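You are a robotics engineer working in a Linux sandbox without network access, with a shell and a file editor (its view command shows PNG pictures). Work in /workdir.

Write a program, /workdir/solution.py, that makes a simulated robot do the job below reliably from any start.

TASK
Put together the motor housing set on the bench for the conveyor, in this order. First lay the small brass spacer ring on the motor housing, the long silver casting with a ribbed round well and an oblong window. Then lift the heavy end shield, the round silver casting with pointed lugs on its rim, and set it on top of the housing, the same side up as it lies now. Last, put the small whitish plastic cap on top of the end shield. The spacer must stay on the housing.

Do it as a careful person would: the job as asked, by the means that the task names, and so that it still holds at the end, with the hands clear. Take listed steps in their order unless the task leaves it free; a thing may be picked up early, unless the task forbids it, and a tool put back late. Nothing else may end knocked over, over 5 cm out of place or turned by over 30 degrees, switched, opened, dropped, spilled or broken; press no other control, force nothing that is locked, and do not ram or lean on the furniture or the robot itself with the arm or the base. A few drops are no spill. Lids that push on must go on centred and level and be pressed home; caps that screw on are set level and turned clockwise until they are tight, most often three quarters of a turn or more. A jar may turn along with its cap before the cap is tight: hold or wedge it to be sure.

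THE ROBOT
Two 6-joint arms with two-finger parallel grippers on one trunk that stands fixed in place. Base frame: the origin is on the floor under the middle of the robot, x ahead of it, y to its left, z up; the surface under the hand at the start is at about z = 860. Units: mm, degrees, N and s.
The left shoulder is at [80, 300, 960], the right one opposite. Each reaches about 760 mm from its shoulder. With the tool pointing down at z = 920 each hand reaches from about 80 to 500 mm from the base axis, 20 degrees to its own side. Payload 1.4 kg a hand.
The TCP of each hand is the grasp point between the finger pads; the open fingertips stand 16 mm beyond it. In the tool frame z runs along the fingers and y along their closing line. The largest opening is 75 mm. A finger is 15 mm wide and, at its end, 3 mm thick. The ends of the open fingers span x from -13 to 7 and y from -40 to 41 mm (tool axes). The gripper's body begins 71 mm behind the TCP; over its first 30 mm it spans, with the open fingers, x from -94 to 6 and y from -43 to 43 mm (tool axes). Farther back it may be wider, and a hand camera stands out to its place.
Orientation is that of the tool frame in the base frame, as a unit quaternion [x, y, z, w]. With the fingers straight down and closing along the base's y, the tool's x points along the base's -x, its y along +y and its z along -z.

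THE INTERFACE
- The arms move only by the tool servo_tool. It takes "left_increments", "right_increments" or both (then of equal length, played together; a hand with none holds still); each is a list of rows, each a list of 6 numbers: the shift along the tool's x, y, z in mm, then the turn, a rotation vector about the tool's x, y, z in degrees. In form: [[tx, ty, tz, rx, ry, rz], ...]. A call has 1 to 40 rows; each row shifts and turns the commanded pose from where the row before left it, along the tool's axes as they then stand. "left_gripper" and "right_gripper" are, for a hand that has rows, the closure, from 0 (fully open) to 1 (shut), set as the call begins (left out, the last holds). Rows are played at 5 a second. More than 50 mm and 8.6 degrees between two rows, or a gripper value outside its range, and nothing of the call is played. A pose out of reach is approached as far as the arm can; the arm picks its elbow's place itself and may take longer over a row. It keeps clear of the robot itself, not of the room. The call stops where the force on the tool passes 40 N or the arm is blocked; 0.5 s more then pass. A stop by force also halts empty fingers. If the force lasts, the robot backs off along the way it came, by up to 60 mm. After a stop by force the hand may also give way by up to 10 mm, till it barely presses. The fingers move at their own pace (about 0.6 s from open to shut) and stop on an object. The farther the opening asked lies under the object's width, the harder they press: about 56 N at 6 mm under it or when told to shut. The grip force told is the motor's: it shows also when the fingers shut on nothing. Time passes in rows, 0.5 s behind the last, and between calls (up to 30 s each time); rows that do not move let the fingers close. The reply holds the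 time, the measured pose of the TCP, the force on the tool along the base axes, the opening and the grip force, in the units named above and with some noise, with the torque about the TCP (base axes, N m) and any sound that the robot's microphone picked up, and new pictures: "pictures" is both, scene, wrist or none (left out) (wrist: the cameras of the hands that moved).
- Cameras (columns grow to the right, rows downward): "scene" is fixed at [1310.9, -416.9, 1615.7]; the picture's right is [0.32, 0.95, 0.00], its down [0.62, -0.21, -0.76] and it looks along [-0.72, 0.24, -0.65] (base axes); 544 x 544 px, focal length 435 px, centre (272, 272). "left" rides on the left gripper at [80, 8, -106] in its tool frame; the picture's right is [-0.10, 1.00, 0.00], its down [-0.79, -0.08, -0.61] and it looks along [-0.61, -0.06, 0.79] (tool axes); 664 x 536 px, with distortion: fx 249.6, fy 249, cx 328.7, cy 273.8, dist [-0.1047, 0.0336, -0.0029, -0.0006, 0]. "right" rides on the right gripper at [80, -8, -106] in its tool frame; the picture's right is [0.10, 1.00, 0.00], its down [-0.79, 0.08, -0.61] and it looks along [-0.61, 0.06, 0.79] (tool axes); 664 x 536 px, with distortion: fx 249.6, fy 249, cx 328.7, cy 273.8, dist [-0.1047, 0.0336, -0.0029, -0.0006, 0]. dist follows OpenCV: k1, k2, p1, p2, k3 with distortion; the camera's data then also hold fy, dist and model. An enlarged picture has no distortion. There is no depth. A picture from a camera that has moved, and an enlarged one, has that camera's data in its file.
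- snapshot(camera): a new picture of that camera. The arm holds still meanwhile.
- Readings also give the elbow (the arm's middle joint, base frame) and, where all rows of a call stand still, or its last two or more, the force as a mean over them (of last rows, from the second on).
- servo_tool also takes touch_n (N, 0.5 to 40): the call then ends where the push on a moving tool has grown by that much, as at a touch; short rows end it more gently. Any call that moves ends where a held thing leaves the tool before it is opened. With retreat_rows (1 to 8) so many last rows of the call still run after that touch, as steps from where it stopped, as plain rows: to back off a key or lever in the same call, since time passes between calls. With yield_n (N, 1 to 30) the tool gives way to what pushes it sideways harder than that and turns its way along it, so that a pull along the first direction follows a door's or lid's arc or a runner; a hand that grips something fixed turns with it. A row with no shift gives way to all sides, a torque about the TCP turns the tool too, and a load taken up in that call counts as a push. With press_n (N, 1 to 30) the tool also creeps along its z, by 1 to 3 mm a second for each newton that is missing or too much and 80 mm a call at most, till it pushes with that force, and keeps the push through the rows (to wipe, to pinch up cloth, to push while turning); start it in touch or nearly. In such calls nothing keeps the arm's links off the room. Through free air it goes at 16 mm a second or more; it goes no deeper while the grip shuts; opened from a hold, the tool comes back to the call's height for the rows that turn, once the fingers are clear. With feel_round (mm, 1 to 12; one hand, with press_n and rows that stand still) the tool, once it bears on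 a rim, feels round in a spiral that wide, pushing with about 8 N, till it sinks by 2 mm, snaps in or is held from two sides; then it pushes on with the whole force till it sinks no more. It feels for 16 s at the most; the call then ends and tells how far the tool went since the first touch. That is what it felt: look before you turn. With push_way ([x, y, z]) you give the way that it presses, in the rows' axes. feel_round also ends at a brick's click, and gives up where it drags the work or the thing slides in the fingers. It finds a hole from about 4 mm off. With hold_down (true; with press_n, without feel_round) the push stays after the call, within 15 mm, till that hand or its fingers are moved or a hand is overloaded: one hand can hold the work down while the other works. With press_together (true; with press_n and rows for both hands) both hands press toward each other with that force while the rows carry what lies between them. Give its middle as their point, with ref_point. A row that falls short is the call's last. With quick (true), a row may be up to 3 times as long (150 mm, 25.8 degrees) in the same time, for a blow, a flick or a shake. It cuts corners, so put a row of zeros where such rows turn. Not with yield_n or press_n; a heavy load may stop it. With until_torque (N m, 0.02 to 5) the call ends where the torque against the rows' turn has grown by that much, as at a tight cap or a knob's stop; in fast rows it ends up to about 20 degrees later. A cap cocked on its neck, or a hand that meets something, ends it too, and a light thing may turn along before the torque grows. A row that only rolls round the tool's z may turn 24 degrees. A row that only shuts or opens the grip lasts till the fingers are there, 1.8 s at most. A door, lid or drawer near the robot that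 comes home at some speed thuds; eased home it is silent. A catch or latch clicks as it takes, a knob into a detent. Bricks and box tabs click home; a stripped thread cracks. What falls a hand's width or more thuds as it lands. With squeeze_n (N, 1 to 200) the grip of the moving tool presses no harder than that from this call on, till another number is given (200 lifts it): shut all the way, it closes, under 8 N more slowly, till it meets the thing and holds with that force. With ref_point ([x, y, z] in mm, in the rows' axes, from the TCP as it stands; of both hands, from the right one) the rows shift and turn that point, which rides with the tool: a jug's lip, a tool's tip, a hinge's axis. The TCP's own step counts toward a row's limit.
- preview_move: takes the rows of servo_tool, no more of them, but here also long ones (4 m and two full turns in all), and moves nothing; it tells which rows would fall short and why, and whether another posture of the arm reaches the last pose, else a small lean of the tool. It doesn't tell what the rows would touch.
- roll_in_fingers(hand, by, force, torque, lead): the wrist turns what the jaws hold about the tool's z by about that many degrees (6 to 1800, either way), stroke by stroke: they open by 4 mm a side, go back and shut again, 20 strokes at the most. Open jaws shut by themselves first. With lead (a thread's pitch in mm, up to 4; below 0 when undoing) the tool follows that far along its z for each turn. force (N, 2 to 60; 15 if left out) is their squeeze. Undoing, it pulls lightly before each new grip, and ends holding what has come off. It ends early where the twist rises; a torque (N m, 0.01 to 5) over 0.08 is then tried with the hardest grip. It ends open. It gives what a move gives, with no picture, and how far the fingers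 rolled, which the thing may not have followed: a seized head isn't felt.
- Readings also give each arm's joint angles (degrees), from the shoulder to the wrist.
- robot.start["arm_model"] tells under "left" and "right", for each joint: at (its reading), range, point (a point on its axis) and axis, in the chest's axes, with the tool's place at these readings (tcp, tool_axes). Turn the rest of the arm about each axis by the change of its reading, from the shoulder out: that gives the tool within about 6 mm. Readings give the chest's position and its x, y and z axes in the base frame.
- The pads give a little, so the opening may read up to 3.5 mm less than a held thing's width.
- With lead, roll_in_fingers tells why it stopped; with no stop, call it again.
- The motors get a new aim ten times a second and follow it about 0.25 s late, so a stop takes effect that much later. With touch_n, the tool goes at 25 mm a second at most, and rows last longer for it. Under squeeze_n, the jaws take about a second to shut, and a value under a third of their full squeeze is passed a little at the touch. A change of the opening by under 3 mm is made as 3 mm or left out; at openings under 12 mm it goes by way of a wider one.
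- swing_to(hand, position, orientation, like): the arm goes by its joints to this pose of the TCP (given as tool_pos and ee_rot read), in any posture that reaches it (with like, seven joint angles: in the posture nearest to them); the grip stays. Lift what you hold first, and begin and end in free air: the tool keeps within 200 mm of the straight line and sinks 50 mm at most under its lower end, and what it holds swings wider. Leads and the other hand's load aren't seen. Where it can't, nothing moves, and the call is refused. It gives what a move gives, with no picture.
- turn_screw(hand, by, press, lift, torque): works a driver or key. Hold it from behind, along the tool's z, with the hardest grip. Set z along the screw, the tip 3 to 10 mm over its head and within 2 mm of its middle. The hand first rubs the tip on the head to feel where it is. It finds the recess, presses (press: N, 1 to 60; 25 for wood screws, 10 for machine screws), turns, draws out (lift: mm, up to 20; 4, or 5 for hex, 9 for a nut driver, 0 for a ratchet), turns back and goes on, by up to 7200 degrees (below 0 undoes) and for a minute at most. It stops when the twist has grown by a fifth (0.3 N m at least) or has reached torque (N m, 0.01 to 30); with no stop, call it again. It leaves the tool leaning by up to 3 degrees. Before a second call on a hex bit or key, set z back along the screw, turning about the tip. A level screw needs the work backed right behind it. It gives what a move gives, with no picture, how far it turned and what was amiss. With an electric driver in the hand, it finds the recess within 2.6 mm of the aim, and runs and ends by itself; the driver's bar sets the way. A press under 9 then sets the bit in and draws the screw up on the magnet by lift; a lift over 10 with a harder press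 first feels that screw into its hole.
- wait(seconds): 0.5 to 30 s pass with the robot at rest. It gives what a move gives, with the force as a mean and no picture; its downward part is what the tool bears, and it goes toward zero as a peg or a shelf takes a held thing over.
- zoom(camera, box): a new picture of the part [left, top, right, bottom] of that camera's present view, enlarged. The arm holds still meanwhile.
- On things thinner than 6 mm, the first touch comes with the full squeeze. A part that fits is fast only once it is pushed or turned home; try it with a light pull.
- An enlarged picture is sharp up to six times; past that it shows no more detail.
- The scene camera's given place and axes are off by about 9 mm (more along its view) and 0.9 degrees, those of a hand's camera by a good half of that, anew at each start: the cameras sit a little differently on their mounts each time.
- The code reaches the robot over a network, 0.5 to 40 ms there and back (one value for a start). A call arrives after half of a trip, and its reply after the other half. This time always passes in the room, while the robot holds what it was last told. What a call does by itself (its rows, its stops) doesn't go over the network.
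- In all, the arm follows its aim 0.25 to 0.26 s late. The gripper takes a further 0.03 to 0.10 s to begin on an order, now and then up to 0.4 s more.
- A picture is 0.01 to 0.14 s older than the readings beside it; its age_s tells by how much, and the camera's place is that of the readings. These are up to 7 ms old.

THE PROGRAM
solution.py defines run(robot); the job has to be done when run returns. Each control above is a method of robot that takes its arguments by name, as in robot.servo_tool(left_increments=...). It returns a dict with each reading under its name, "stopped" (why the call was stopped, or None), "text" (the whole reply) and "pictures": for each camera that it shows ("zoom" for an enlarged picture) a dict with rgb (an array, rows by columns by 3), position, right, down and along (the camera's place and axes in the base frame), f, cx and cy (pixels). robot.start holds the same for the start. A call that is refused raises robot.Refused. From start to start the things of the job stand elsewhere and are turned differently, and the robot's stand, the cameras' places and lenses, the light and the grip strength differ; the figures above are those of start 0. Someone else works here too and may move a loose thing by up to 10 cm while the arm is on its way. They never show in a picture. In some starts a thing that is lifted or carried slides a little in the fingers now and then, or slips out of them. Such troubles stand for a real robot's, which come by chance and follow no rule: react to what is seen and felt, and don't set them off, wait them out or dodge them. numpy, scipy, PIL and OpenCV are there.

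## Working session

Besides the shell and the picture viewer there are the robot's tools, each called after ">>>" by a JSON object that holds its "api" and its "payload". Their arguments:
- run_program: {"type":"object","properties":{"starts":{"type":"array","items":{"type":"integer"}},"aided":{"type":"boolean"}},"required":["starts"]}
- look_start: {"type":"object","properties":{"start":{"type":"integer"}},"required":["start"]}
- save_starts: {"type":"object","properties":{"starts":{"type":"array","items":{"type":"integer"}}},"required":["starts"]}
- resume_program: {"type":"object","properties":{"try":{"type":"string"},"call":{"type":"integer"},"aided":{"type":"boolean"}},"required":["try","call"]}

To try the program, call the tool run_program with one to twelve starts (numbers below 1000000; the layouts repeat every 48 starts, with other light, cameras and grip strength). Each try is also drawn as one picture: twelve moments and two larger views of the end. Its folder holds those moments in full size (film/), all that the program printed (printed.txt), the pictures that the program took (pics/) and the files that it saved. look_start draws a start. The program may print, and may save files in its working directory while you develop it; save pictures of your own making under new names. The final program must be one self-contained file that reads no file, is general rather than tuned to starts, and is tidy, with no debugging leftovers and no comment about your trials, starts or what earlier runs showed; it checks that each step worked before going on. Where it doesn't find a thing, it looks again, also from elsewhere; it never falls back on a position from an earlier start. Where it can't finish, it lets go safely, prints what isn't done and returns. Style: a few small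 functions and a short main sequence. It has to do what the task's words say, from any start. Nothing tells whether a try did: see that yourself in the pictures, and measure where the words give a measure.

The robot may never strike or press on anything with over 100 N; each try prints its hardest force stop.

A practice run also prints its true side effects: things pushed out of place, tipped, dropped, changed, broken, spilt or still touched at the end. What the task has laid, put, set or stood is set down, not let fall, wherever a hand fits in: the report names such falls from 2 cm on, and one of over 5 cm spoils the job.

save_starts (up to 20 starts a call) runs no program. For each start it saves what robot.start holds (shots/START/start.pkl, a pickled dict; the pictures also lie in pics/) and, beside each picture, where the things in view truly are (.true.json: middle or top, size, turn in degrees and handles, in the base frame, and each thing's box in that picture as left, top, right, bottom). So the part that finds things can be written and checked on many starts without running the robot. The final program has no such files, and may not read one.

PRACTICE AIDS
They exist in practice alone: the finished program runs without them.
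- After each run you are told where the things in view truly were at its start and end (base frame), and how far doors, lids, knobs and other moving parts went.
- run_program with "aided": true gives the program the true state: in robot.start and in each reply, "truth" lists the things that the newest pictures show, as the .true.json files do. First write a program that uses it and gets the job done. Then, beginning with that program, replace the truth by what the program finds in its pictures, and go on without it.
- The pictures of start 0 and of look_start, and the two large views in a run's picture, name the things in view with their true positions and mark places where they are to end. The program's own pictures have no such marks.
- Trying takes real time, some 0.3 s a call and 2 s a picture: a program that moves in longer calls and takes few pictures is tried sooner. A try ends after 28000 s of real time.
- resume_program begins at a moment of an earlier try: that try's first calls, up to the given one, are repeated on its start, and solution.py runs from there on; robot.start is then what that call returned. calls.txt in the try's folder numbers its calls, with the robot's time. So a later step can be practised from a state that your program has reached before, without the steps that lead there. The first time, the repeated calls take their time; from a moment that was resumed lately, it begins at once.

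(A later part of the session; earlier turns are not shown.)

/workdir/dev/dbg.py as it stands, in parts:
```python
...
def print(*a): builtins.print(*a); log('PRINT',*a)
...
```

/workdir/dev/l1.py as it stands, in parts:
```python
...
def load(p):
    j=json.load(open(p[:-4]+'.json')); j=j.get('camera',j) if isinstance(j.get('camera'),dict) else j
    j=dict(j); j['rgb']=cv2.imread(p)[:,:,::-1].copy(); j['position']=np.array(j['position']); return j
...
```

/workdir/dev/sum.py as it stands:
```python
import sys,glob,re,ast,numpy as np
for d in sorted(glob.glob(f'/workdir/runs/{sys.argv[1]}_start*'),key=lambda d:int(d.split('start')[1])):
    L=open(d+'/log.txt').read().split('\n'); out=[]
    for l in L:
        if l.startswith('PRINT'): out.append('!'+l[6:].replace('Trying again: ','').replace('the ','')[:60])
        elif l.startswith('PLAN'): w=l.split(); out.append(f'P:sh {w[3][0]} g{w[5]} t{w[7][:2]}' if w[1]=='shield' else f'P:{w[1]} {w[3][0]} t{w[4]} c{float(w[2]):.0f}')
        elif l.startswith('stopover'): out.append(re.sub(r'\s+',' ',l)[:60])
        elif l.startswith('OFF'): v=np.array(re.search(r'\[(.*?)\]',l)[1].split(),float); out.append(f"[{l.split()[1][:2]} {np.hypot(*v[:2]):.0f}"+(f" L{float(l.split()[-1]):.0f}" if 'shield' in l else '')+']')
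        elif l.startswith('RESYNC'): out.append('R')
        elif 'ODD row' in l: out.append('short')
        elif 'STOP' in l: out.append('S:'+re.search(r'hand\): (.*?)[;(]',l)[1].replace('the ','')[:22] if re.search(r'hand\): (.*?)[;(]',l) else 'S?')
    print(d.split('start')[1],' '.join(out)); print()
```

>>> {"api": "run_program", "payload": {"starts": [79,81], "aided": true}}

```text
start 79: the program ran to its end; ended at 790 s after 584 calls; force stops 0; side effects: none; picture: runs/046_start79/film.png
truly, at the start (base frame, mm): twelve millimetre brass spacer middle [438.0, 129.0, 866.0], turned -71.0 degrees; motor housing middle [629.0, -99.0, 899.0], turned -175.0 degrees; end shield middle [566.0, -482.0, 884.0], turned 15.0 degrees; blanking cap middle [658.0, 246.0, 870.0], turned 171.0 degrees; kitchen scale middle [740.0, 550.0, 869.0], turned -90.0 degrees; ball bearing middle [828.0, 240.0, 872.0], turned -90.0 degrees
truly, at the end (base frame, mm): motor housing middle [629.0, -98.0, 899.0], turned -175.0 degrees; end shield middle [582.0, -106.0, 962.0], turned 30.0 degrees; blanking cap middle [583.0, -109.0, 996.0], turned 162.0 degrees
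truly, parts that move: kitchen scale tare button slides from 0 (shut) to 2 (open) mm: -0 at the start, -0 to -0 on the way, -0 at the end; gauge plunger slides from 0 (shut) to 35 (open) mm: -0 at the start, -0 to -0 on the way, -0 at the end; heater start button slides from 0 (shut) to 4 (open) mm: -0 at the start, -0 to -0 on the way, -0 at the end; mains switch turns from -45 (shut) to 45 (open) degrees: 45 at the start, 45 to 45 on the way, 45 at the end
Trying again: the part did not stay in the hand.
Trying again: the spacer is not where it was.
Trying again: the arm did not get to its place.
Trying again: the cap did not come up with the hand.
Trying again: the arm did not get to its place.
Trying again: the arm did not get to its place.
Trying again: the arm did not get to its place.
Trying again: the part did not stay in the hand.
Trying again: the arm did not get to its place.
Done.

start 81: the program ran to its end; ended at 345 s after 224 calls; force stops 0; side effects: none; picture: runs/046_start81/film.png
truly, at the start (base frame, mm): twelve millimetre brass spacer middle [460.0, 251.0, 866.0], turned -37.0 degrees; motor housing middle [581.0, 6.0, 899.0], turned 14.0 degrees; end shield middle [667.0, -371.0, 884.0], turned -88.0 degrees; blanking cap middle [748.0, 233.0, 870.0], turned 2.0 degrees
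truly, at the end (base frame, mm): motor housing middle [581.0, 6.0, 899.0], turned 14.0 degrees; end shield middle [627.0, 16.0, 962.0], turned -87.0 degrees; blanking cap middle [621.0, 15.0, 996.0], turned -19.0 degrees
truly, parts that move: kitchen scale tare button slides from 0 (shut) to 2 (open) mm: -0 at the start, -0 to -0 on the way, -0 at the end; gauge plunger slides from 0 (shut) to 35 (open) mm: -0 at the start, -0 to -0 on the way, -0 at the end; end zone switch turns from -45 (shut) to 45 (open) degrees: 0 at the start, 0 to 0 on the way, 0 at the end; mains switch turns from -45 (shut) to 45 (open) degrees: 45 at the start, 45 to 45 on the way, 45 at the end; line switch turns from -45 (shut) to 45 (open) degrees: 0 at the start, 0 to 0 on the way, 0 at the end; heater start button slides from 0 (shut) to 4 (open) mm: -0 at the start, -0 to -0 on the way, -0 at the end
Trying again: the cap cannot be brought to its place.
Trying again: the cap cannot be brought to its place.
Done.
```

```bash
cd /workdir; python3 dev/sum.py 046 | cut -c1-700; python3 - <<'E'
import json,glob
for f in sorted(glob.glob('/workdir/runs/043_start79/pics/*_left.json')+glob.glob('/workdir/runs/043_start79/pics/*_right.json'))[14:40]:
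    j=json.load(open(f)); print(f.split('/')[-1][:-5],[round(x) for x in j['position']],[round(x,2) for x in j['along']],end=' | ')
E
```

```text
79 [sp 274] P:spacer r t36 c15 S:held thing left tool !part did not stay in hand. [sp 203] P:spacer r t36 c22 !spacer is not where it was. [sp 146] stopover 134.7 [450. 90. 860.] direct 175.24 P:spacer l t52 c117 [sp 205] P:spacer r t36 c29 [sp 3] [sh 381 L0] P:sh r g56 t36 [sh 255 L18] P:sh r g238 t36 [sh 17 L1] P:sh r g238 t40 [sh 9 L1] [ca 361] P:cap l t56 c77 !arm did not get to its place. [ca 357] P:cap l t56 c82 S:held thing left tool !cap did not come up with hand. S:held thing left tool [ca 354] P:cap l t56 c84 !arm did not get to its place. [ca 353] P:cap l t56 c88 !arm did not get to its place. [ca 352] P:cap l t56 c91 !arm did not get to its place. [ca 349] P:cap l t56 c95 S:held 

81 [sp 279] P:spacer l t44 c50 [sp 6] [sh 383 L1] P:sh r g182 t48 [sh 246 L19] P:sh r g0 t48 [sh 2 L1] [ca 260] stopover inf [480. 210. 860.] direct inf P:cap l t24 cinf !cap cannot be brought to its place. [ca 260] stopover inf [480. 210. 860.] direct inf P:cap l t24 cinf !cap cannot be brought to its place. [ca 261] P:cap l t56 c78 [ca 3] !Done.

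179_left [488, 255, 929] [1.0, -0.06, 0.07] | 195_left [397, 290, 964] [0.97, -0.23, 0.06] | 200_left [426, 270, 927] [0.97, -0.23, 0.06] | 216_left [420, 14, 1094] [0.83, -0.55, 0.07] | 223_left [444, -14, 1060] [0.83, -0.55, 0.07] | 244_left [411, 327, 965] [0.91, -0.4, 0.06] | 249_left [438, 300, 924] [0.91, -0.4, 0.06] | 262_left [442, 42, 1091] [0.72, -0.69, 0.06] | 283_left [398, 222, 965] [0.99, 0.11, 0.06] | 288_left [425, 213, 927] [0.99, 0.11, 0.06] | 302_left [421, 14, 1092] [0.83, -0.55, 0.07] | 322_left [403, 290, 964] [0.97, -0.23, 0.06] | 327_left [430, 267, 927] [0.97, -0.23, 0.06] | 340_left [441, 42, 1092] [0.72, -0.69, 0.07] | 361_left [482, 405, 963] [0.59, -0.8, 0.06] | 366_left [505, 360, 921] [0.59, -0.8, 0.07] | 389_left [416, 317, 965] [0.91, -0.4, 0.06] | 396_left [444, 290, 925] [0.92, -0.4, 0.06] | 409_left [441, 42, 1092] [0.73, -0.69, 0.06] | 430_left [402, 252, 965] [1.0, -0.06, 0.07] | 435_left [429, 237, 928] [1.0, -0.06, 0.07] | 451_left [420, 14, 1091] [0.83, -0.55, 0.06] | 457_left [446, -14, 1060] [0.83, -0.55, 0.08] | 478_left [427, 147, 965] [0.89, 0.45, 0.06] | 483_left [449, 143, 928] [0.89, 0.45, 0.07] | 497_left [442, 41, 1091] [0.72, -0.69, 0.06] | 
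```

```bash
cd /workdir; grep -E "PLAN cap|stopover" runs/046_start79/log.txt runs/046_start81/log.txt | cut -c17-160; awk '/PLAN cap/{n++} n==1' runs/046_start79/log.txt | sed -n '/VIA/,$p' | head -16 | cut -c1-300; awk '/PLAN cap/{n++} n==4' runs/046_start79/log.txt | sed -n '/VIA/,$p' | head -12 | cut -c1-300
```

```text
/log.txt:stopover 134.7 [450.  90. 860.] direct 175.24
/log.txt:PLAN cap 77.23 left 56 3.72 -3.48 [662.4 260.9 860. ] [591.  -93.1 986. ]
/log.txt:PLAN cap 81.72 left 56 -5.9 6.51 [661.8 256.9 860. ] [591.  -93.1 986. ]
/log.txt:PLAN cap 83.93 left 56 14.38 -3.49 [663.5 253.8 860. ] [591.  -93.1 986. ]
/log.txt:PLAN cap 88.37 left 56 -15.46 6.51 [666.1 251.9 860. ] [591.  -93.1 986. ]
/log.txt:PLAN cap 90.6 left 56 24.78 -3.49 [673.8 248.7 860. ] [591.  -93.1 986. ]
/log.txt:PLAN cap 95.04 left 56 -4.93 6.51 [676.5 245.3 860. ] [591.  -93.1 986. ]
/log.txt:PLAN cap 98.92 left 56 -14.79 -3.48 [674.2 244.  860. ] [591.  -93.1 986. ]
/log.txt:PLAN cap 101.71 left 56 -44.65 6.52 [674.3 242.5 860. ] [591.  -93.1 986. ]
/log.txt:stopover inf [480. 210. 860.] direct inf
/log.txt:PLAN cap inf left 24 -64.28 -62.77 [762.8 229.6 860. ] [623.7   9.9 986. ]
/log.txt:stopover inf [480. 210. 860.] direct inf
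/log.txt:PLAN cap inf left 24 -64.32 -62.77 [762.4 230.2 860. ] [623.7   9.9 986. ]
/log.txt:PLAN cap 78.2 left 56 -4.39 -2.77 [762.3 231.  860. ] [623.7   9.9 986. ]
VIA [649.2 246.2 919.3] [493.7 148.7 993. ] [ 538.2  -48.9 1097.8] 216.94
  t=395.8 l  goal [493.7 148.7 993. ] err [ 0.5 -0.6  1.6] rot [-0.  -0.   0.1] ff [0. 0. 0.] lag 5 dq [-0.3 -0.5  0.   0.1 -0.4  0.8] F [7.2, -2.0, 1.5] w 37.1 g 10.8 
  t=398.8 l  goal [ 538.2  -48.9 1097.8] err [0.1 0.2 3.5] rot [-0.3 -0.3 -0.1] ff [0. 0. 0.] lag 7 dq [-0.4  0.8 -0.6  0.2 -0.2  0.7] F [5.0, -3.1, 3.0] w 37.1 g 10.8 
  t=399.5 l  goal [ 538.2  -48.9 1097.8] err [ 0.7  0.1 -5.3] rot [ 0.4  0.3 -0.1] ff [0. 0. 0.] lag 5 dq [-0.4  0.7 -0.9  0.4  0.1  0.4] F [2.6, -1.1, 2.2] w 37.1 g 11.0 
  t=400.3 l  goal [ 538.2  -48.9 1097.8] err [ 0.7  0.7 -3. ] rot [ 0.1  0.4 -0.1] ff [0. 0. 0.] lag 7 dq [-0.6  0.3 -1.4  0.4  0.5  0.1] F [-9.1, 6.5, -7.1] w 37.1 g 10.9 
  t=401.0 l  goal [ 538.2  -48.9 1097.8] err [0.8 0.4 1. ] rot [-0.1 -0.1  0.1] ff [0. 0. 0.] lag 13 dq [-0.6 -0.6 -1.   0.2  0.6  0.1] F [7.7, -4.3, 3.9] w 37.1 g 10.7 
 LOC 80 end shield from [ 447.   40. 1099.] at [ 599.5 -111.6 1003.2] d [  8.5 -18.5  17.2] lean 9.27 yaw 25.16 score 0.57 hub 0.77 [0.71, 0.24, 0.25, 0.26, 0.28, 0.71, 0.24]
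CLOSE end shield 85 play [-3.8  9.   4.1] shift [  5.4 -19.3  15.4] corr [-3.1 -0.8 -1.8]
  t=404.3 l  goal [ 567.7  -88.4 1068.2] err [-6.3  5.6 -9.1] rot [0.1 0.1 0.3] ff [0. 0. 0.] lag 8 dq [-0.5  1.6 -3.9  1.4  0.3  0.2] F [-9.1, 6.2, -4.1] w 37.1 g 10.6 
  t=405.2 l  goal [ 567.7  -88.4 1068.2] err [-9.   5.4 -2.2] rot [-0.1  0.1 -0.1] ff [0. 0. 0.] lag 6 dq [-0.5  0.3 -0.  -0.3 -0.   0.5] F [-5.5, 4.3, -2.6] w 37.1 g 10.3 
  t=405.9 l  goal [ 567.7  -88.4 1068.2] err [-6.7  4.  -1. ] rot [-0.5 -0.4 -0.2] ff [0. 0. 0.] lag 4 dq [-0.4  0.4  0.  -0.5  0.4  0.7] F [-3.3, 3.1, -1.8] w 37.1 g 10.2 
  t=406.7 l  goal [ 567.7  -88.4 1068.2] err [-6.6  6.2 -2.4] rot [ 0.1 -0.2  0.3] ff [0. 0. 0.] lag 6 dq [-0.4  0.5  0.  -0.2  0.2  0.7] F [-0.8, -0.6, 0.1] w 37.1 g 10.3 
VIA [ 561.1  -82.2 1065.8] [ 544.3  131.6 1038. ] [627.5 245.4 927.1] 217.45
  t=409.5 l  goal [ 544.3  131.6 1038. ] err [ 0.2 -0.4  2. ] rot [-0.1 -0.1  0. ] ff [0. 0. 0.] lag 7 dq [-0.1 -0.6 -0.  -0.5  0.   0.5] F [5.1, -2.6, 2.2] w 37.1 g 11.0 
  t=412.1 l  goal [627.5 245.4 927.1] err [-0.9 -0.1  0.3] rot [ 0.2  0.3 -0. ] ff [0. 0. 0.] lag 7 dq [-0.1  0.7 -0.9 -0.9  0.5  0. ] F [-4.2, 1.1, -0.3] w 37.1 g 10.3 
  t=413.8 l  goal [644.3 245.4 903.1] err [-1.  -1.4  0.2] rot [ 0.1 -0.2  0.1] ff [0. 0. 0.] lag 7 dq [ 0.1  0.9 -1.5 -0.2 -0.3  0.2] F [-9.4, 0.5, 0.2] w 37.1 g 10.3 
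VIA [657.7 237.8 917.7] [526.1 213.7 993. ] [ 531.4  -58.7 1097.8] 219.45
  t=541.5 l  goal [526.1 213.7 993. ] err [1.9 0.2 0.9] rot [0.  0.2 0.6] ff [0. 0. 0.] lag 3 dq [-0.1 -0.5  0.4  0.2 -0.1 -0.2] F [4.4, 0.3, 0.7] w 37.4 g 8.4 
  t=545.1 l  goal [ 531.4  -58.7 1097.8] err [-0.9 -0.2 -1.4] rot [-0.2  0.3  0.2] ff [0. 0. 0.] lag 4 dq [-0.1  1.3 -1.7  0.9  0.3 -0.1] F [-7.9, 5.9, -5.5] w 37.4 g 8.7 
  t=546.0 l  goal [ 531.4  -58.7 1097.8] err [ 1.  -1.6 -2.9] rot [ 0.2 -0.1  0. ] ff [0. 0. 0.] lag 1 dq [ 0.   0.9 -1.6  1.3 -0.   0.2] F [9.5, -6.0, 5.8] w 37.4 g 8.9 
  t=546.8 l  goal [ 531.4  -58.7 1097.8] err [-1.8  0.8  1.2] rot [ 0.1  0.1 -0.2] ff [0. 0. 0.] lag 8 dq [ 0.2  0.1 -1.6  0.7 -0.2  0.1] F [-3.1, 2.4, -4.3] w 37.4 g 8.3 
  t=547.5 l  goal [ 531.4  -58.7 1097.8] err [1.3 0.3 3.3] rot [-0.4 -0.4  0. ] ff [0. 0. 0.] lag 5 dq [ 0.   1.1 -1.1  0.3  0.2 -0. ] F [-4.7, 3.4, -1.5] w 37.4 g 8.2 
  t=548.3 l  goal [ 531.4  -58.7 1097.8] err [-0.6 -0.5 -4.2] rot [0.6 0.6 0. ] ff [0. 0. 0.] lag 5 dq [ 0.   0.3  0.4 -0.5  0.1  0. ] F [0.8, 0.2, 1.2] w 37.4 g 8.5 
 LOC 94 end shield from [ 425.   11. 1095.] at [ 595.5 -111.1 1003.2] d [  4.5 -18.   17.2] lean 8.47 yaw 25.25 score 0.57 hub 0.75 [0.69, 0.22, 0.26, 0.24, 0.16, 0.26, 0.69]
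CLOSE end shield 85 play [-4.5  7.6  3.9] shift [  1.1 -19.1  15. ] corr [-3.4 -1.1 -2.2]
  t=551.4 l  goal [ 559.8  -93.6 1067.8] err [-4.4  3.7 -5.1] rot [-0.3 -0.1  0.1] ff [0. 0. 0.] lag 2 dq [-0.1  0.2  0.  -0.3  0.2 -0.2] F [-2.2, 1.4, -1.6] w 37.4 g 8.4 
  t=552.1 l  goal [ 559.8  -93.6 1067.8] err [-6.2  4.7 -8.4] rot [0.2 0.2 0.3] ff [0. 0. 0.] lag 8 dq [ 0.   0.4 -2.4  1.4 -0.2  0.2] F [3.5, -3.0, 1.3] w 37.4 g 8.7 
  t=553.0 l  goal [ 559.8  -93.6 1067.8] err [-7.8  4.3 -3.8] rot [ 0.2  0.1 -0.4] ff [0. 0. 0.] lag 3 dq [ 0.3  0.3  0.  -0.1 -0.4  0.2] F [4.7, -2.7, 1.9] w 36.7 g 12.3 
```

```bash
cd /workdir && wc -l dev/main.py && sed -n 1,330p dev/main.py
```

```text
975 dev/main.py
"""Assemble the motor housing set: spacer on the housing, end shield on the housing, cap on the shield.

The shield weighs more than one hand may carry and lies beyond the other hand's reach, so it is
lifted one side at a time: the front onto the housing's rim, then the back, and then it is centred.
Lengths are in mm, angles in degrees, forces in N; poses are 4 x 4 matrices in the base frame.
"""
import re
from collections import Counter
from itertools import product

import cv2
import numpy as np
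from numpy.linalg import inv, norm
from scipy.linalg import null_space
from scipy.spatial import ConvexHull
from scipy.spatial.transform import Rotation

BENCH = 860.0   # height of the bench top
UP = np.array([0.0, 0.0, 1.0])


class Trouble(Exception):
    """A step did not go as planned."""


# ---------------------------------------------------------------- geometry

def rot(axis, degrees):
    return cv2.Rodrigues(np.radians(degrees) * np.eye(3)["xyz".index(axis)])[0]


def frame(R=np.eye(3), p=(0, 0, 0)):
    T = np.eye(4)
    T[:3, :3], T[:3, 3] = R, p
    return T


def spot(T):
    return T[..., :3, 3]


def moved(T, shift):
    return frame(T[:3, :3], spot(T) + shift)


def carried(T, points):
    """Points given in the pose's frame, in the base frame."""
    return points @ T[:3, :3].T + spot(T)


def heading(v):
    return np.degrees(np.arctan2(v[1], v[0]))


def unit(degrees):
    a = np.radians(degrees)
    return np.stack([np.cos(a), np.sin(a), 0 * a], -1)


def wrap(degrees):
    return (degrees + 180) % 360 - 180


def flat(v):
    return v * np.array([1, 1, 0])


def first(items):
    return items[0]


def lean(T):
    """The angle between the pose's z axis and the vertical."""
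    return np.degrees(np.arccos(min(T[2, 2], 1)))


def twist(A, B):
    """The angle between two orientations."""
    return np.degrees(Rotation.from_matrix(B[:3, :3] @ A[:3, :3].T).magnitude())


def between(A, B, mm, degrees=6):
    """Poses from A (left out) straight to B, in steps no longer than given."""
    turn, shift = Rotation.from_matrix(B[:3, :3] @ A[:3, :3].T).as_rotvec(), spot(B) - spot(A)
    n = int(max(norm(shift) / mm, np.degrees(norm(turn)) / degrees)) + 1
    return [frame(cv2.Rodrigues(turn * k / n)[0] @ A[:3, :3], spot(A) + shift * k / n) for k in range(1, n + 1)]


# ---------------------------------------------------------------- the parts

def circles(rings, n):
    """Edge points and their normals (towards the brighter side) for rings of x, y, z, radius, polarity."""
    out = unit((np.arange(n) + 0.5) * 360 / n)
    return np.hstack([[out * radius + [x, y, z], out * polarity] for x, y, z, radius, polarity in rings])


def lines(corners, facing):
    """Edge points and normals along a chain of corners, for a camera that looks along `facing`."""
    edges = []
    for a, b in zip(corners, corners[1:]):
        points, normal = np.linspace(a, b, 17)[1::2], np.cross(facing, np.subtract(b, a))
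        edges.append([points, np.tile(normal / norm(normal), (len(points), 1))])
    return np.hstack(edges)


def holes(places, z):
    """Edge points and normals of bolt holes in their bosses."""
    return circles([(x, y, z, radius, polarity) for x, y in places for radius, polarity in ((3.7, 1), (11, -1))], 8)


def rim(radius, knobs):
    """Outline points of a round casting with bosses."""
    bosses = [12 * unit(np.arange(0, 360, 30)) + [x, y, 0] for x, y in knobs]
    return np.vstack([radius * unit(np.arange(0, 360, 5)), *bosses])


class Part:
    """A part's looks and shape. Its frame lies in the middle of its hub's top, `height` over its foot.

    Rings are round edges (z, radius, polarity), the hub's two first; marks are edges that show a casting's turn.
    A small part is pinched with `squeeze`, the fingertips `hold` over its foot."""

    def __init__(self, name, height, rings, marks=None, outline=None, top=0, layer="grey", squeeze=None, hold=None):
        self.name, self.height, self.marks, self.outline = name, height, marks, outline
        self.small, self.layer, self.squeeze, self.hold = marks is None, layer, squeeze, hold
        self.edges = circles([(0, 0, *ring) for ring in rings], 32)
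        self.hub = self.edges[:, :64]
        if outline is not None:
            self.faces = ConvexHull(np.vstack([outline + UP * top, outline - UP * height])).equations

    def distance(self, pose, points):
        """How far the points stay outside the part's convex hull."""
        return (carried(inv(pose), points) @ self.faces[:, :3].T + self.faces[:, 3]).max(-1)


LUGS = [(41.7, 157.6), (122.6, 86.1), (133.7, -93.4), (-20.6, -148.9), (-133.3, -94.2), (-130, 74.6)]
BOSSES = [(-63.9, 119.6), (23.5, 133.5), (101.1, 91.1), (135.7, 9.9), (112.7, -75), (42, -128.7), (-46.6, -127.7),
          (-158.2, -103.8), (-148.6, 82.2), (-217.5, 76.8), (-222.9, -99.4)]
WINDOW = [(-115, 87, 17), (-213, 77, 17), (-221, -102, 17), (-90, -112, 17)]
SPACER = Part("spacer", 12, [(0, 11, 1), (0, 18.3, -1)], layer="brass", squeeze=30, hold=1)
CAP = Part("cap", 20, [(0, 17.4, 1), (0, 19, -1), (-17.5, 19.3, 1), (-18.2, 22.2, -1)], squeeze=12, hold=12)
SHIELD = Part("end shield", 48, [(-0.4, 19.7, 1), (-0.5, 30.3, -1), (-3, 112.4, 1), (-2, 118.3, -1)],
              holes(LUGS, 0.7), rim(142, LUGS))
HOUSING = Part("housing", 59,
               [(-6, 36.7, 1), (-6.3, 45.1, -1), (-0.5, 17.3, 1), (-0.8, 26.6, -1), (9.1, 107, 1), (6.3, 125.9, -1)],
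               np.hstack([holes(BOSSES, 19.3), lines(WINDOW, -UP)]), rim(147, BOSSES), top=19)
RIM = BENCH + 78   # height of the housing's rim


# ---------------------------------------------------------------- seeing

class View:
    """A picture with its camera's geometry."""

    def __init__(self, picture, correction):
        left, _, right = np.linalg.svd(np.array([picture["right"], picture["down"], picture["along"]], float))
        self.axes, self.place = left @ right, picture["position"] + correction
        self.focal = np.array([picture["f"], picture.get("fy", picture["f"])])
        self.centre, self.dist = np.array([picture["cx"], picture["cy"]]) - 0.5, picture.get("dist")
        self.size = np.array(picture["rgb"].shape[1::-1])
        self.raw = picture, correction  #DBG
        rgb = cv2.GaussianBlur(picture["rgb"].astype(np.float32), (0, 0), 0.8)
        bright = rgb[rgb.min(2) >= np.quantile(rgb.min(2), 0.8)]
        red, green, blue = cv2.split(rgb / np.median((bright + 1) / (bright.mean(1, keepdims=True) + 1), axis=0))
        self.layers = {"grey": np.log((red + green + blue) / 3 + 10),
                       "brass": np.log(np.maximum(red + green - blue, 0) + 10),
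                       "yellow": (red - blue) / (red + blue + 20)}

    def project(self, points):
        x, y, z = np.moveaxis(((points - self.place) @ self.axes.T).astype(np.float32), -1, 0)
        z = np.maximum(z, np.hypot(x, y) / 2.5 + 1)
        x, y = x / z, y / z
        if self.dist is not None:
            k1, k2, p1, p2, k3 = self.dist
            r2 = x * x + y * y
            k = 1 + r2 * (k1 + r2 * (k2 + r2 * k3))
            x, y = x * k + 2 * p1 * x * y + p2 * (r2 + 2 * x * x), y * k + p1 * (r2 + 2 * y * y) + 2 * p2 * x * y
        return (np.stack([x, y], -1) * self.focal + self.centre).astype(np.float32)

    def sample(self, points, layer):
        return cv2.remap(self.layers[layer], self.project(points), None, cv2.INTER_LINEAR, borderValue=np.nan)

    def box(self, centre, radius):
        """The part of the picture that shows so much around a point."""
        pixels = self.project(centre + radius * np.vstack([unit(np.arange(0, 360, 30)), UP / 2, -UP / 2]))
        half = self.size / 2 * np.clip((np.ptp(pixels, axis=0) / self.size).max(), 1 / 6, 1)
        middle = np.clip((pixels.min(0) + pixels.max(0)) / 2, half, self.size - half)
        return [int(v) for v in (*(middle - half), *(middle + half))]

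    def at_height(self, pose, z):
        """The pose slid along the line of sight to a known height."""
        sight = spot(pose) - self.place
        return moved(pose, sight * (z - pose[2, 3]) / sight[2])


def agreement(view, model, poses, width, layer="grey"):
    """How well the picture's edges follow the model's at each of the poses: 1 at best."""
    scores = []
    for batch in np.array_split(poses, len(poses) // 2000 + 1):
        turns, shifts = batch[:, :3, :3].swapaxes(1, 2), spot(batch)[:, None]
        dark, bright = (view.sample((model[0] + side * width * model[1]) @ turns + shifts, layer) for side in (-1, 1))
        votes = np.tanh(4 * (bright - dark))
        scores.append(np.nansum(votes, 1) / np.maximum(np.isfinite(votes).sum(1), 0.7 * votes.shape[1]))
    return np.concatenate(scores)


def varied(pose, changes):
    """The pose after each of the changes: a shift and a rotation vector."""
    poses = np.tile(pose, (len(changes), 1, 1))
    poses[:, :3, :3] = Rotation.from_rotvec(changes[:, 3:], degrees=True).as_matrix() @ pose[:3, :3]
    poses[:, :3, 3] += changes[:, :3]
    return poses


def refine(view, model, pose, spread, widths, layer="grey"):
    """Cross-entropy fit; spread is the doubt in place, in distance, in tilt and in turn. Gives score and pose."""
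    place, distance, tilt, turn = spread
    sight = (spot(pose) - view.place) / norm(spot(pose) - view.place)
    mean, doubt = np.zeros(6), np.diag(np.square([place, place, place, tilt, tilt, turn], dtype=float))
    doubt[:3, :3] += np.outer(sight, sight) * distance ** 2
    random = np.random.default_rng(0)
    for width in np.geomspace(*widths, 14):
        tries = random.multivariate_normal(mean, doubt, 400)
        best = tries[np.argsort(-agreement(view, model, varied(pose, tries), width, layer))[:50]]
        mean, doubt = best.mean(0), 0.3 * doubt + np.cov(best.T)
    fitted = varied(pose, mean[None])
    return agreement(view, model, fitted, widths[1], layer)[0], fitted[0]


def peaks(view, model, poses, width, count, layer="grey"):
    """The best few of the poses that differ clearly from each other."""
    scores, ends = agreement(view, model, poses, width, layer), spot(poses) + 50 * poses[:, :3, 0]
    for _ in range(count):
        best = scores.argmax()
        scores[norm(ends - ends[best], axis=1) < 8] = -1
        yield poses[best]


def locate(view, part, guess, radius):
    """The part's pose within the radius of the guess, or None. A close guess is off mainly across the line of sight."""
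    sight = spot(guess) - view.place
    step, pixel = 1.5 if part.small else 3, norm(sight) / view.focal[0]
    plane = null_space([sight]) if radius < 50 else guess[:3, :2]
    grid = np.mgrid[-radius:radius:step, -radius:radius:step].reshape(2, -1).T @ plane.T
    grid = varied(guess, np.pad(grid, ((0, 0), (0, 3))))
    starts = [*peaks(view, part.hub, grid, 0.7 * step, 5, part.layer), *peaks(view, part.edges, grid, 0.7 * step, 2)]
    spread, widths = (step, norm(sight) / 20, 3, 0), (step, max(pixel, 0.6 if part.small else 1))
    fits = [refine(view, part.edges, start, spread, widths, part.layer) for start in starts]
    fits = [fit for fit in fits if part is not SPACER or is_brass(view, fit[1])]
    score, pose = max(fits, key=first, default=(0, guess))
    if not part.small:
        turns = varied(pose, np.outer(np.arange(360), np.r_[0, 0, 0, pose[:3, 2]]))
        model = np.hstack([part.edges, part.marks])
        starts = [*peaks(view, part.marks, turns, 2.5, 3), *peaks(view, part.marks, turns[np.r_[-10:10]], 2.5, 1)]
        score, pose = max((refine(view, model, start, (1.5, 5, 1, 1), (2.5, widths[1])) for start in starts),
                          key=lambda fit: fit[0] + 0.08 * (twist(guess, fit[1]) < 20))
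    hub = agreement(view, part.hub, pose[None], widths[1], part.layer)[0]
    dbg_locate(view, part, guess, pose, score, hub, fits, radius)  #DBG
    enough = 0.31 if radius < 20 else 0.37 if hub > 0.5 or part is SPACER else 0.45
    return pose if score > enough else None


def is_brass(view, pose):
    """Whether a ring at this pose has the colour of brass."""
    body = circles([(0, 0, z, radius, 0) for z in (0, -4, -8) for radius in (13, 17)], 24)[:1]
    return np.nan_to_num(view.sample(carried(pose, body), "yellow")).mean() > 0.115


def is_bare(view, point):
    """Whether the picture shows no edge around this point of the bench."""
    patch = view.sample(point + np.moveaxis(np.mgrid[-48:49:4, -48:49:4, 0:1][..., 0], 0, -1), "grey")
    return bool(np.abs(np.gradient(patch)).max() < 0.11)


def front_edge(views, inland):
    """The x of the bench's front edge by the more cautious reading; unseen, it may lie as far in as `inland`."""
    model, readings = lines([(0, y, 0) for y in range(-240, 241, 60)], -UP), []
    for view in views:
        poses = np.array([frame(rot("z", turn), [x, view.place[1], BENCH])
                          for x, turn in product(range(220, 450, 3), range(-7, 8))])
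        scores = agreement(view, model, poses, 3)
        readings += [poses[scores.argmax(), 0, 3]] if scores.max() > 0.4 else []
    return max(readings, default=inland)


# ---------------------------------------------------------------- the arms

SHOULDER = {"left": np.array([60.0, 300, 960]), "right": np.array([60.0, -300, 960])}
OUTSET, UPPER, FORE, BEND, WRIST, PALM = 20, 264, 252.3, 13.76, 73.8, np.array([44, 0, 166.6])   # the links
LOW, HIGH = np.array([-148, -88, 14, -88, -88, -118]), np.array([148, 118, 175, 88, 88, 118])   # the joints' ends
GIVE = np.array([0.716, 0.716, 0.716, 5.73, 5.73, 5.73])   # joint deflection per N m
STICK = np.array([0.2, 0.62, 0.4, 0.35, 0.3, 0.25])        # joint lag from friction, and its growth per N of load
STICK_PER_N = np.array([0.005, 0.028, 0.01, 0.005, 0.005, 0])
DOWN = np.diag([-1.0, 1.0, -1.0])                          # the tool's axes with the fingers straight down
TIP = np.array([7.0, 0, 16])                               # lowest corner of the fingers, in the tool frame
FINGER = np.array([(6, 7.95, -15), (6, 5.4, -1), (6, 2.85, 13.2), (6, 0.15, 14), (-4.8, 0.15, 14), (-27, 0.5, -6)])
FINGERTIPS, BODY = (np.vstack([points, np.multiply(points, [1, -1, 1])]) for points in (
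    [(7, 35, 16), (6, 39, -15), (-27, 33, -6)],
    [(6, 55, -71), (-94, 45, -71), (6, 50, -110), (89, 18, -100), (50, 12, -125), (-10, 35, -166), (-10, 35, -240)]))


def forward(side, q):
    """The tool pose at these joint angles."""
    azimuth, shoulder, elbow, pitch, yaw, roll = q
    links = np.radians([shoulder, shoulder + elbow - BEND, shoulder + elbow + pitch])
    wrist = np.array([np.sin(links), 0 * links, np.cos(links)]) @ [UPPER, FORE, WRIST] + [OUTSET, 0, 0]
    R = rot("y", shoulder + elbow + pitch - 180) @ rot("x", yaw) @ DOWN @ rot("z", roll)
    return frame(rot("z", azimuth), SHOULDER[side]) @ frame(R, wrist + R @ PALM)


def joints(side, T):
    """The joint angles for a tool pose, with the elbow up."""
    p = spot(T) - T[:3, :3] @ PALM - SHOULDER[side]
    R = rot("z", -heading(p)) @ T[:3, :3]
    yaw, slope = np.degrees(np.arcsin(np.clip(R[1, 2], -1, 1))), np.arctan2(R[0, 2], R[2, 2]) % (2 * np.pi)
    x, z = np.hypot(p[0], p[1]) - OUTSET - WRIST * np.sin(slope), p[2] - WRIST * np.cos(slope)
    bend = np.arccos(np.clip((x * x + z * z - UPPER ** 2 - FORE ** 2) / (2 * UPPER * FORE), -1, 0.99))
    shoulder = np.degrees(np.arctan2(x, z) - np.arctan2(FORE * np.sin(bend), UPPER + FORE * np.cos(bend)))
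    elbow, slope = np.degrees(bend) + BEND, np.degrees(slope)
    rest = (rot("y", slope - 180) @ rot("x", yaw) @ DOWN).T @ R
    return np.array([heading(p), shoulder, elbow, slope - shoulder - elbow, yaw, heading(rest[:, 0])])


def strain(side, poses):
    """A cost that grows as the poses come near the joints' ends; infinite where they are out of reach."""
    angles = np.array([joints(side, T) for T in poses])
    spare = min((angles - LOW - [5, 5, 15, 8, 8, 8]).min(), (HIGH - 8 - angles).min())
    return np.inf if spare < 0 else max(0, 25 - spare)
```

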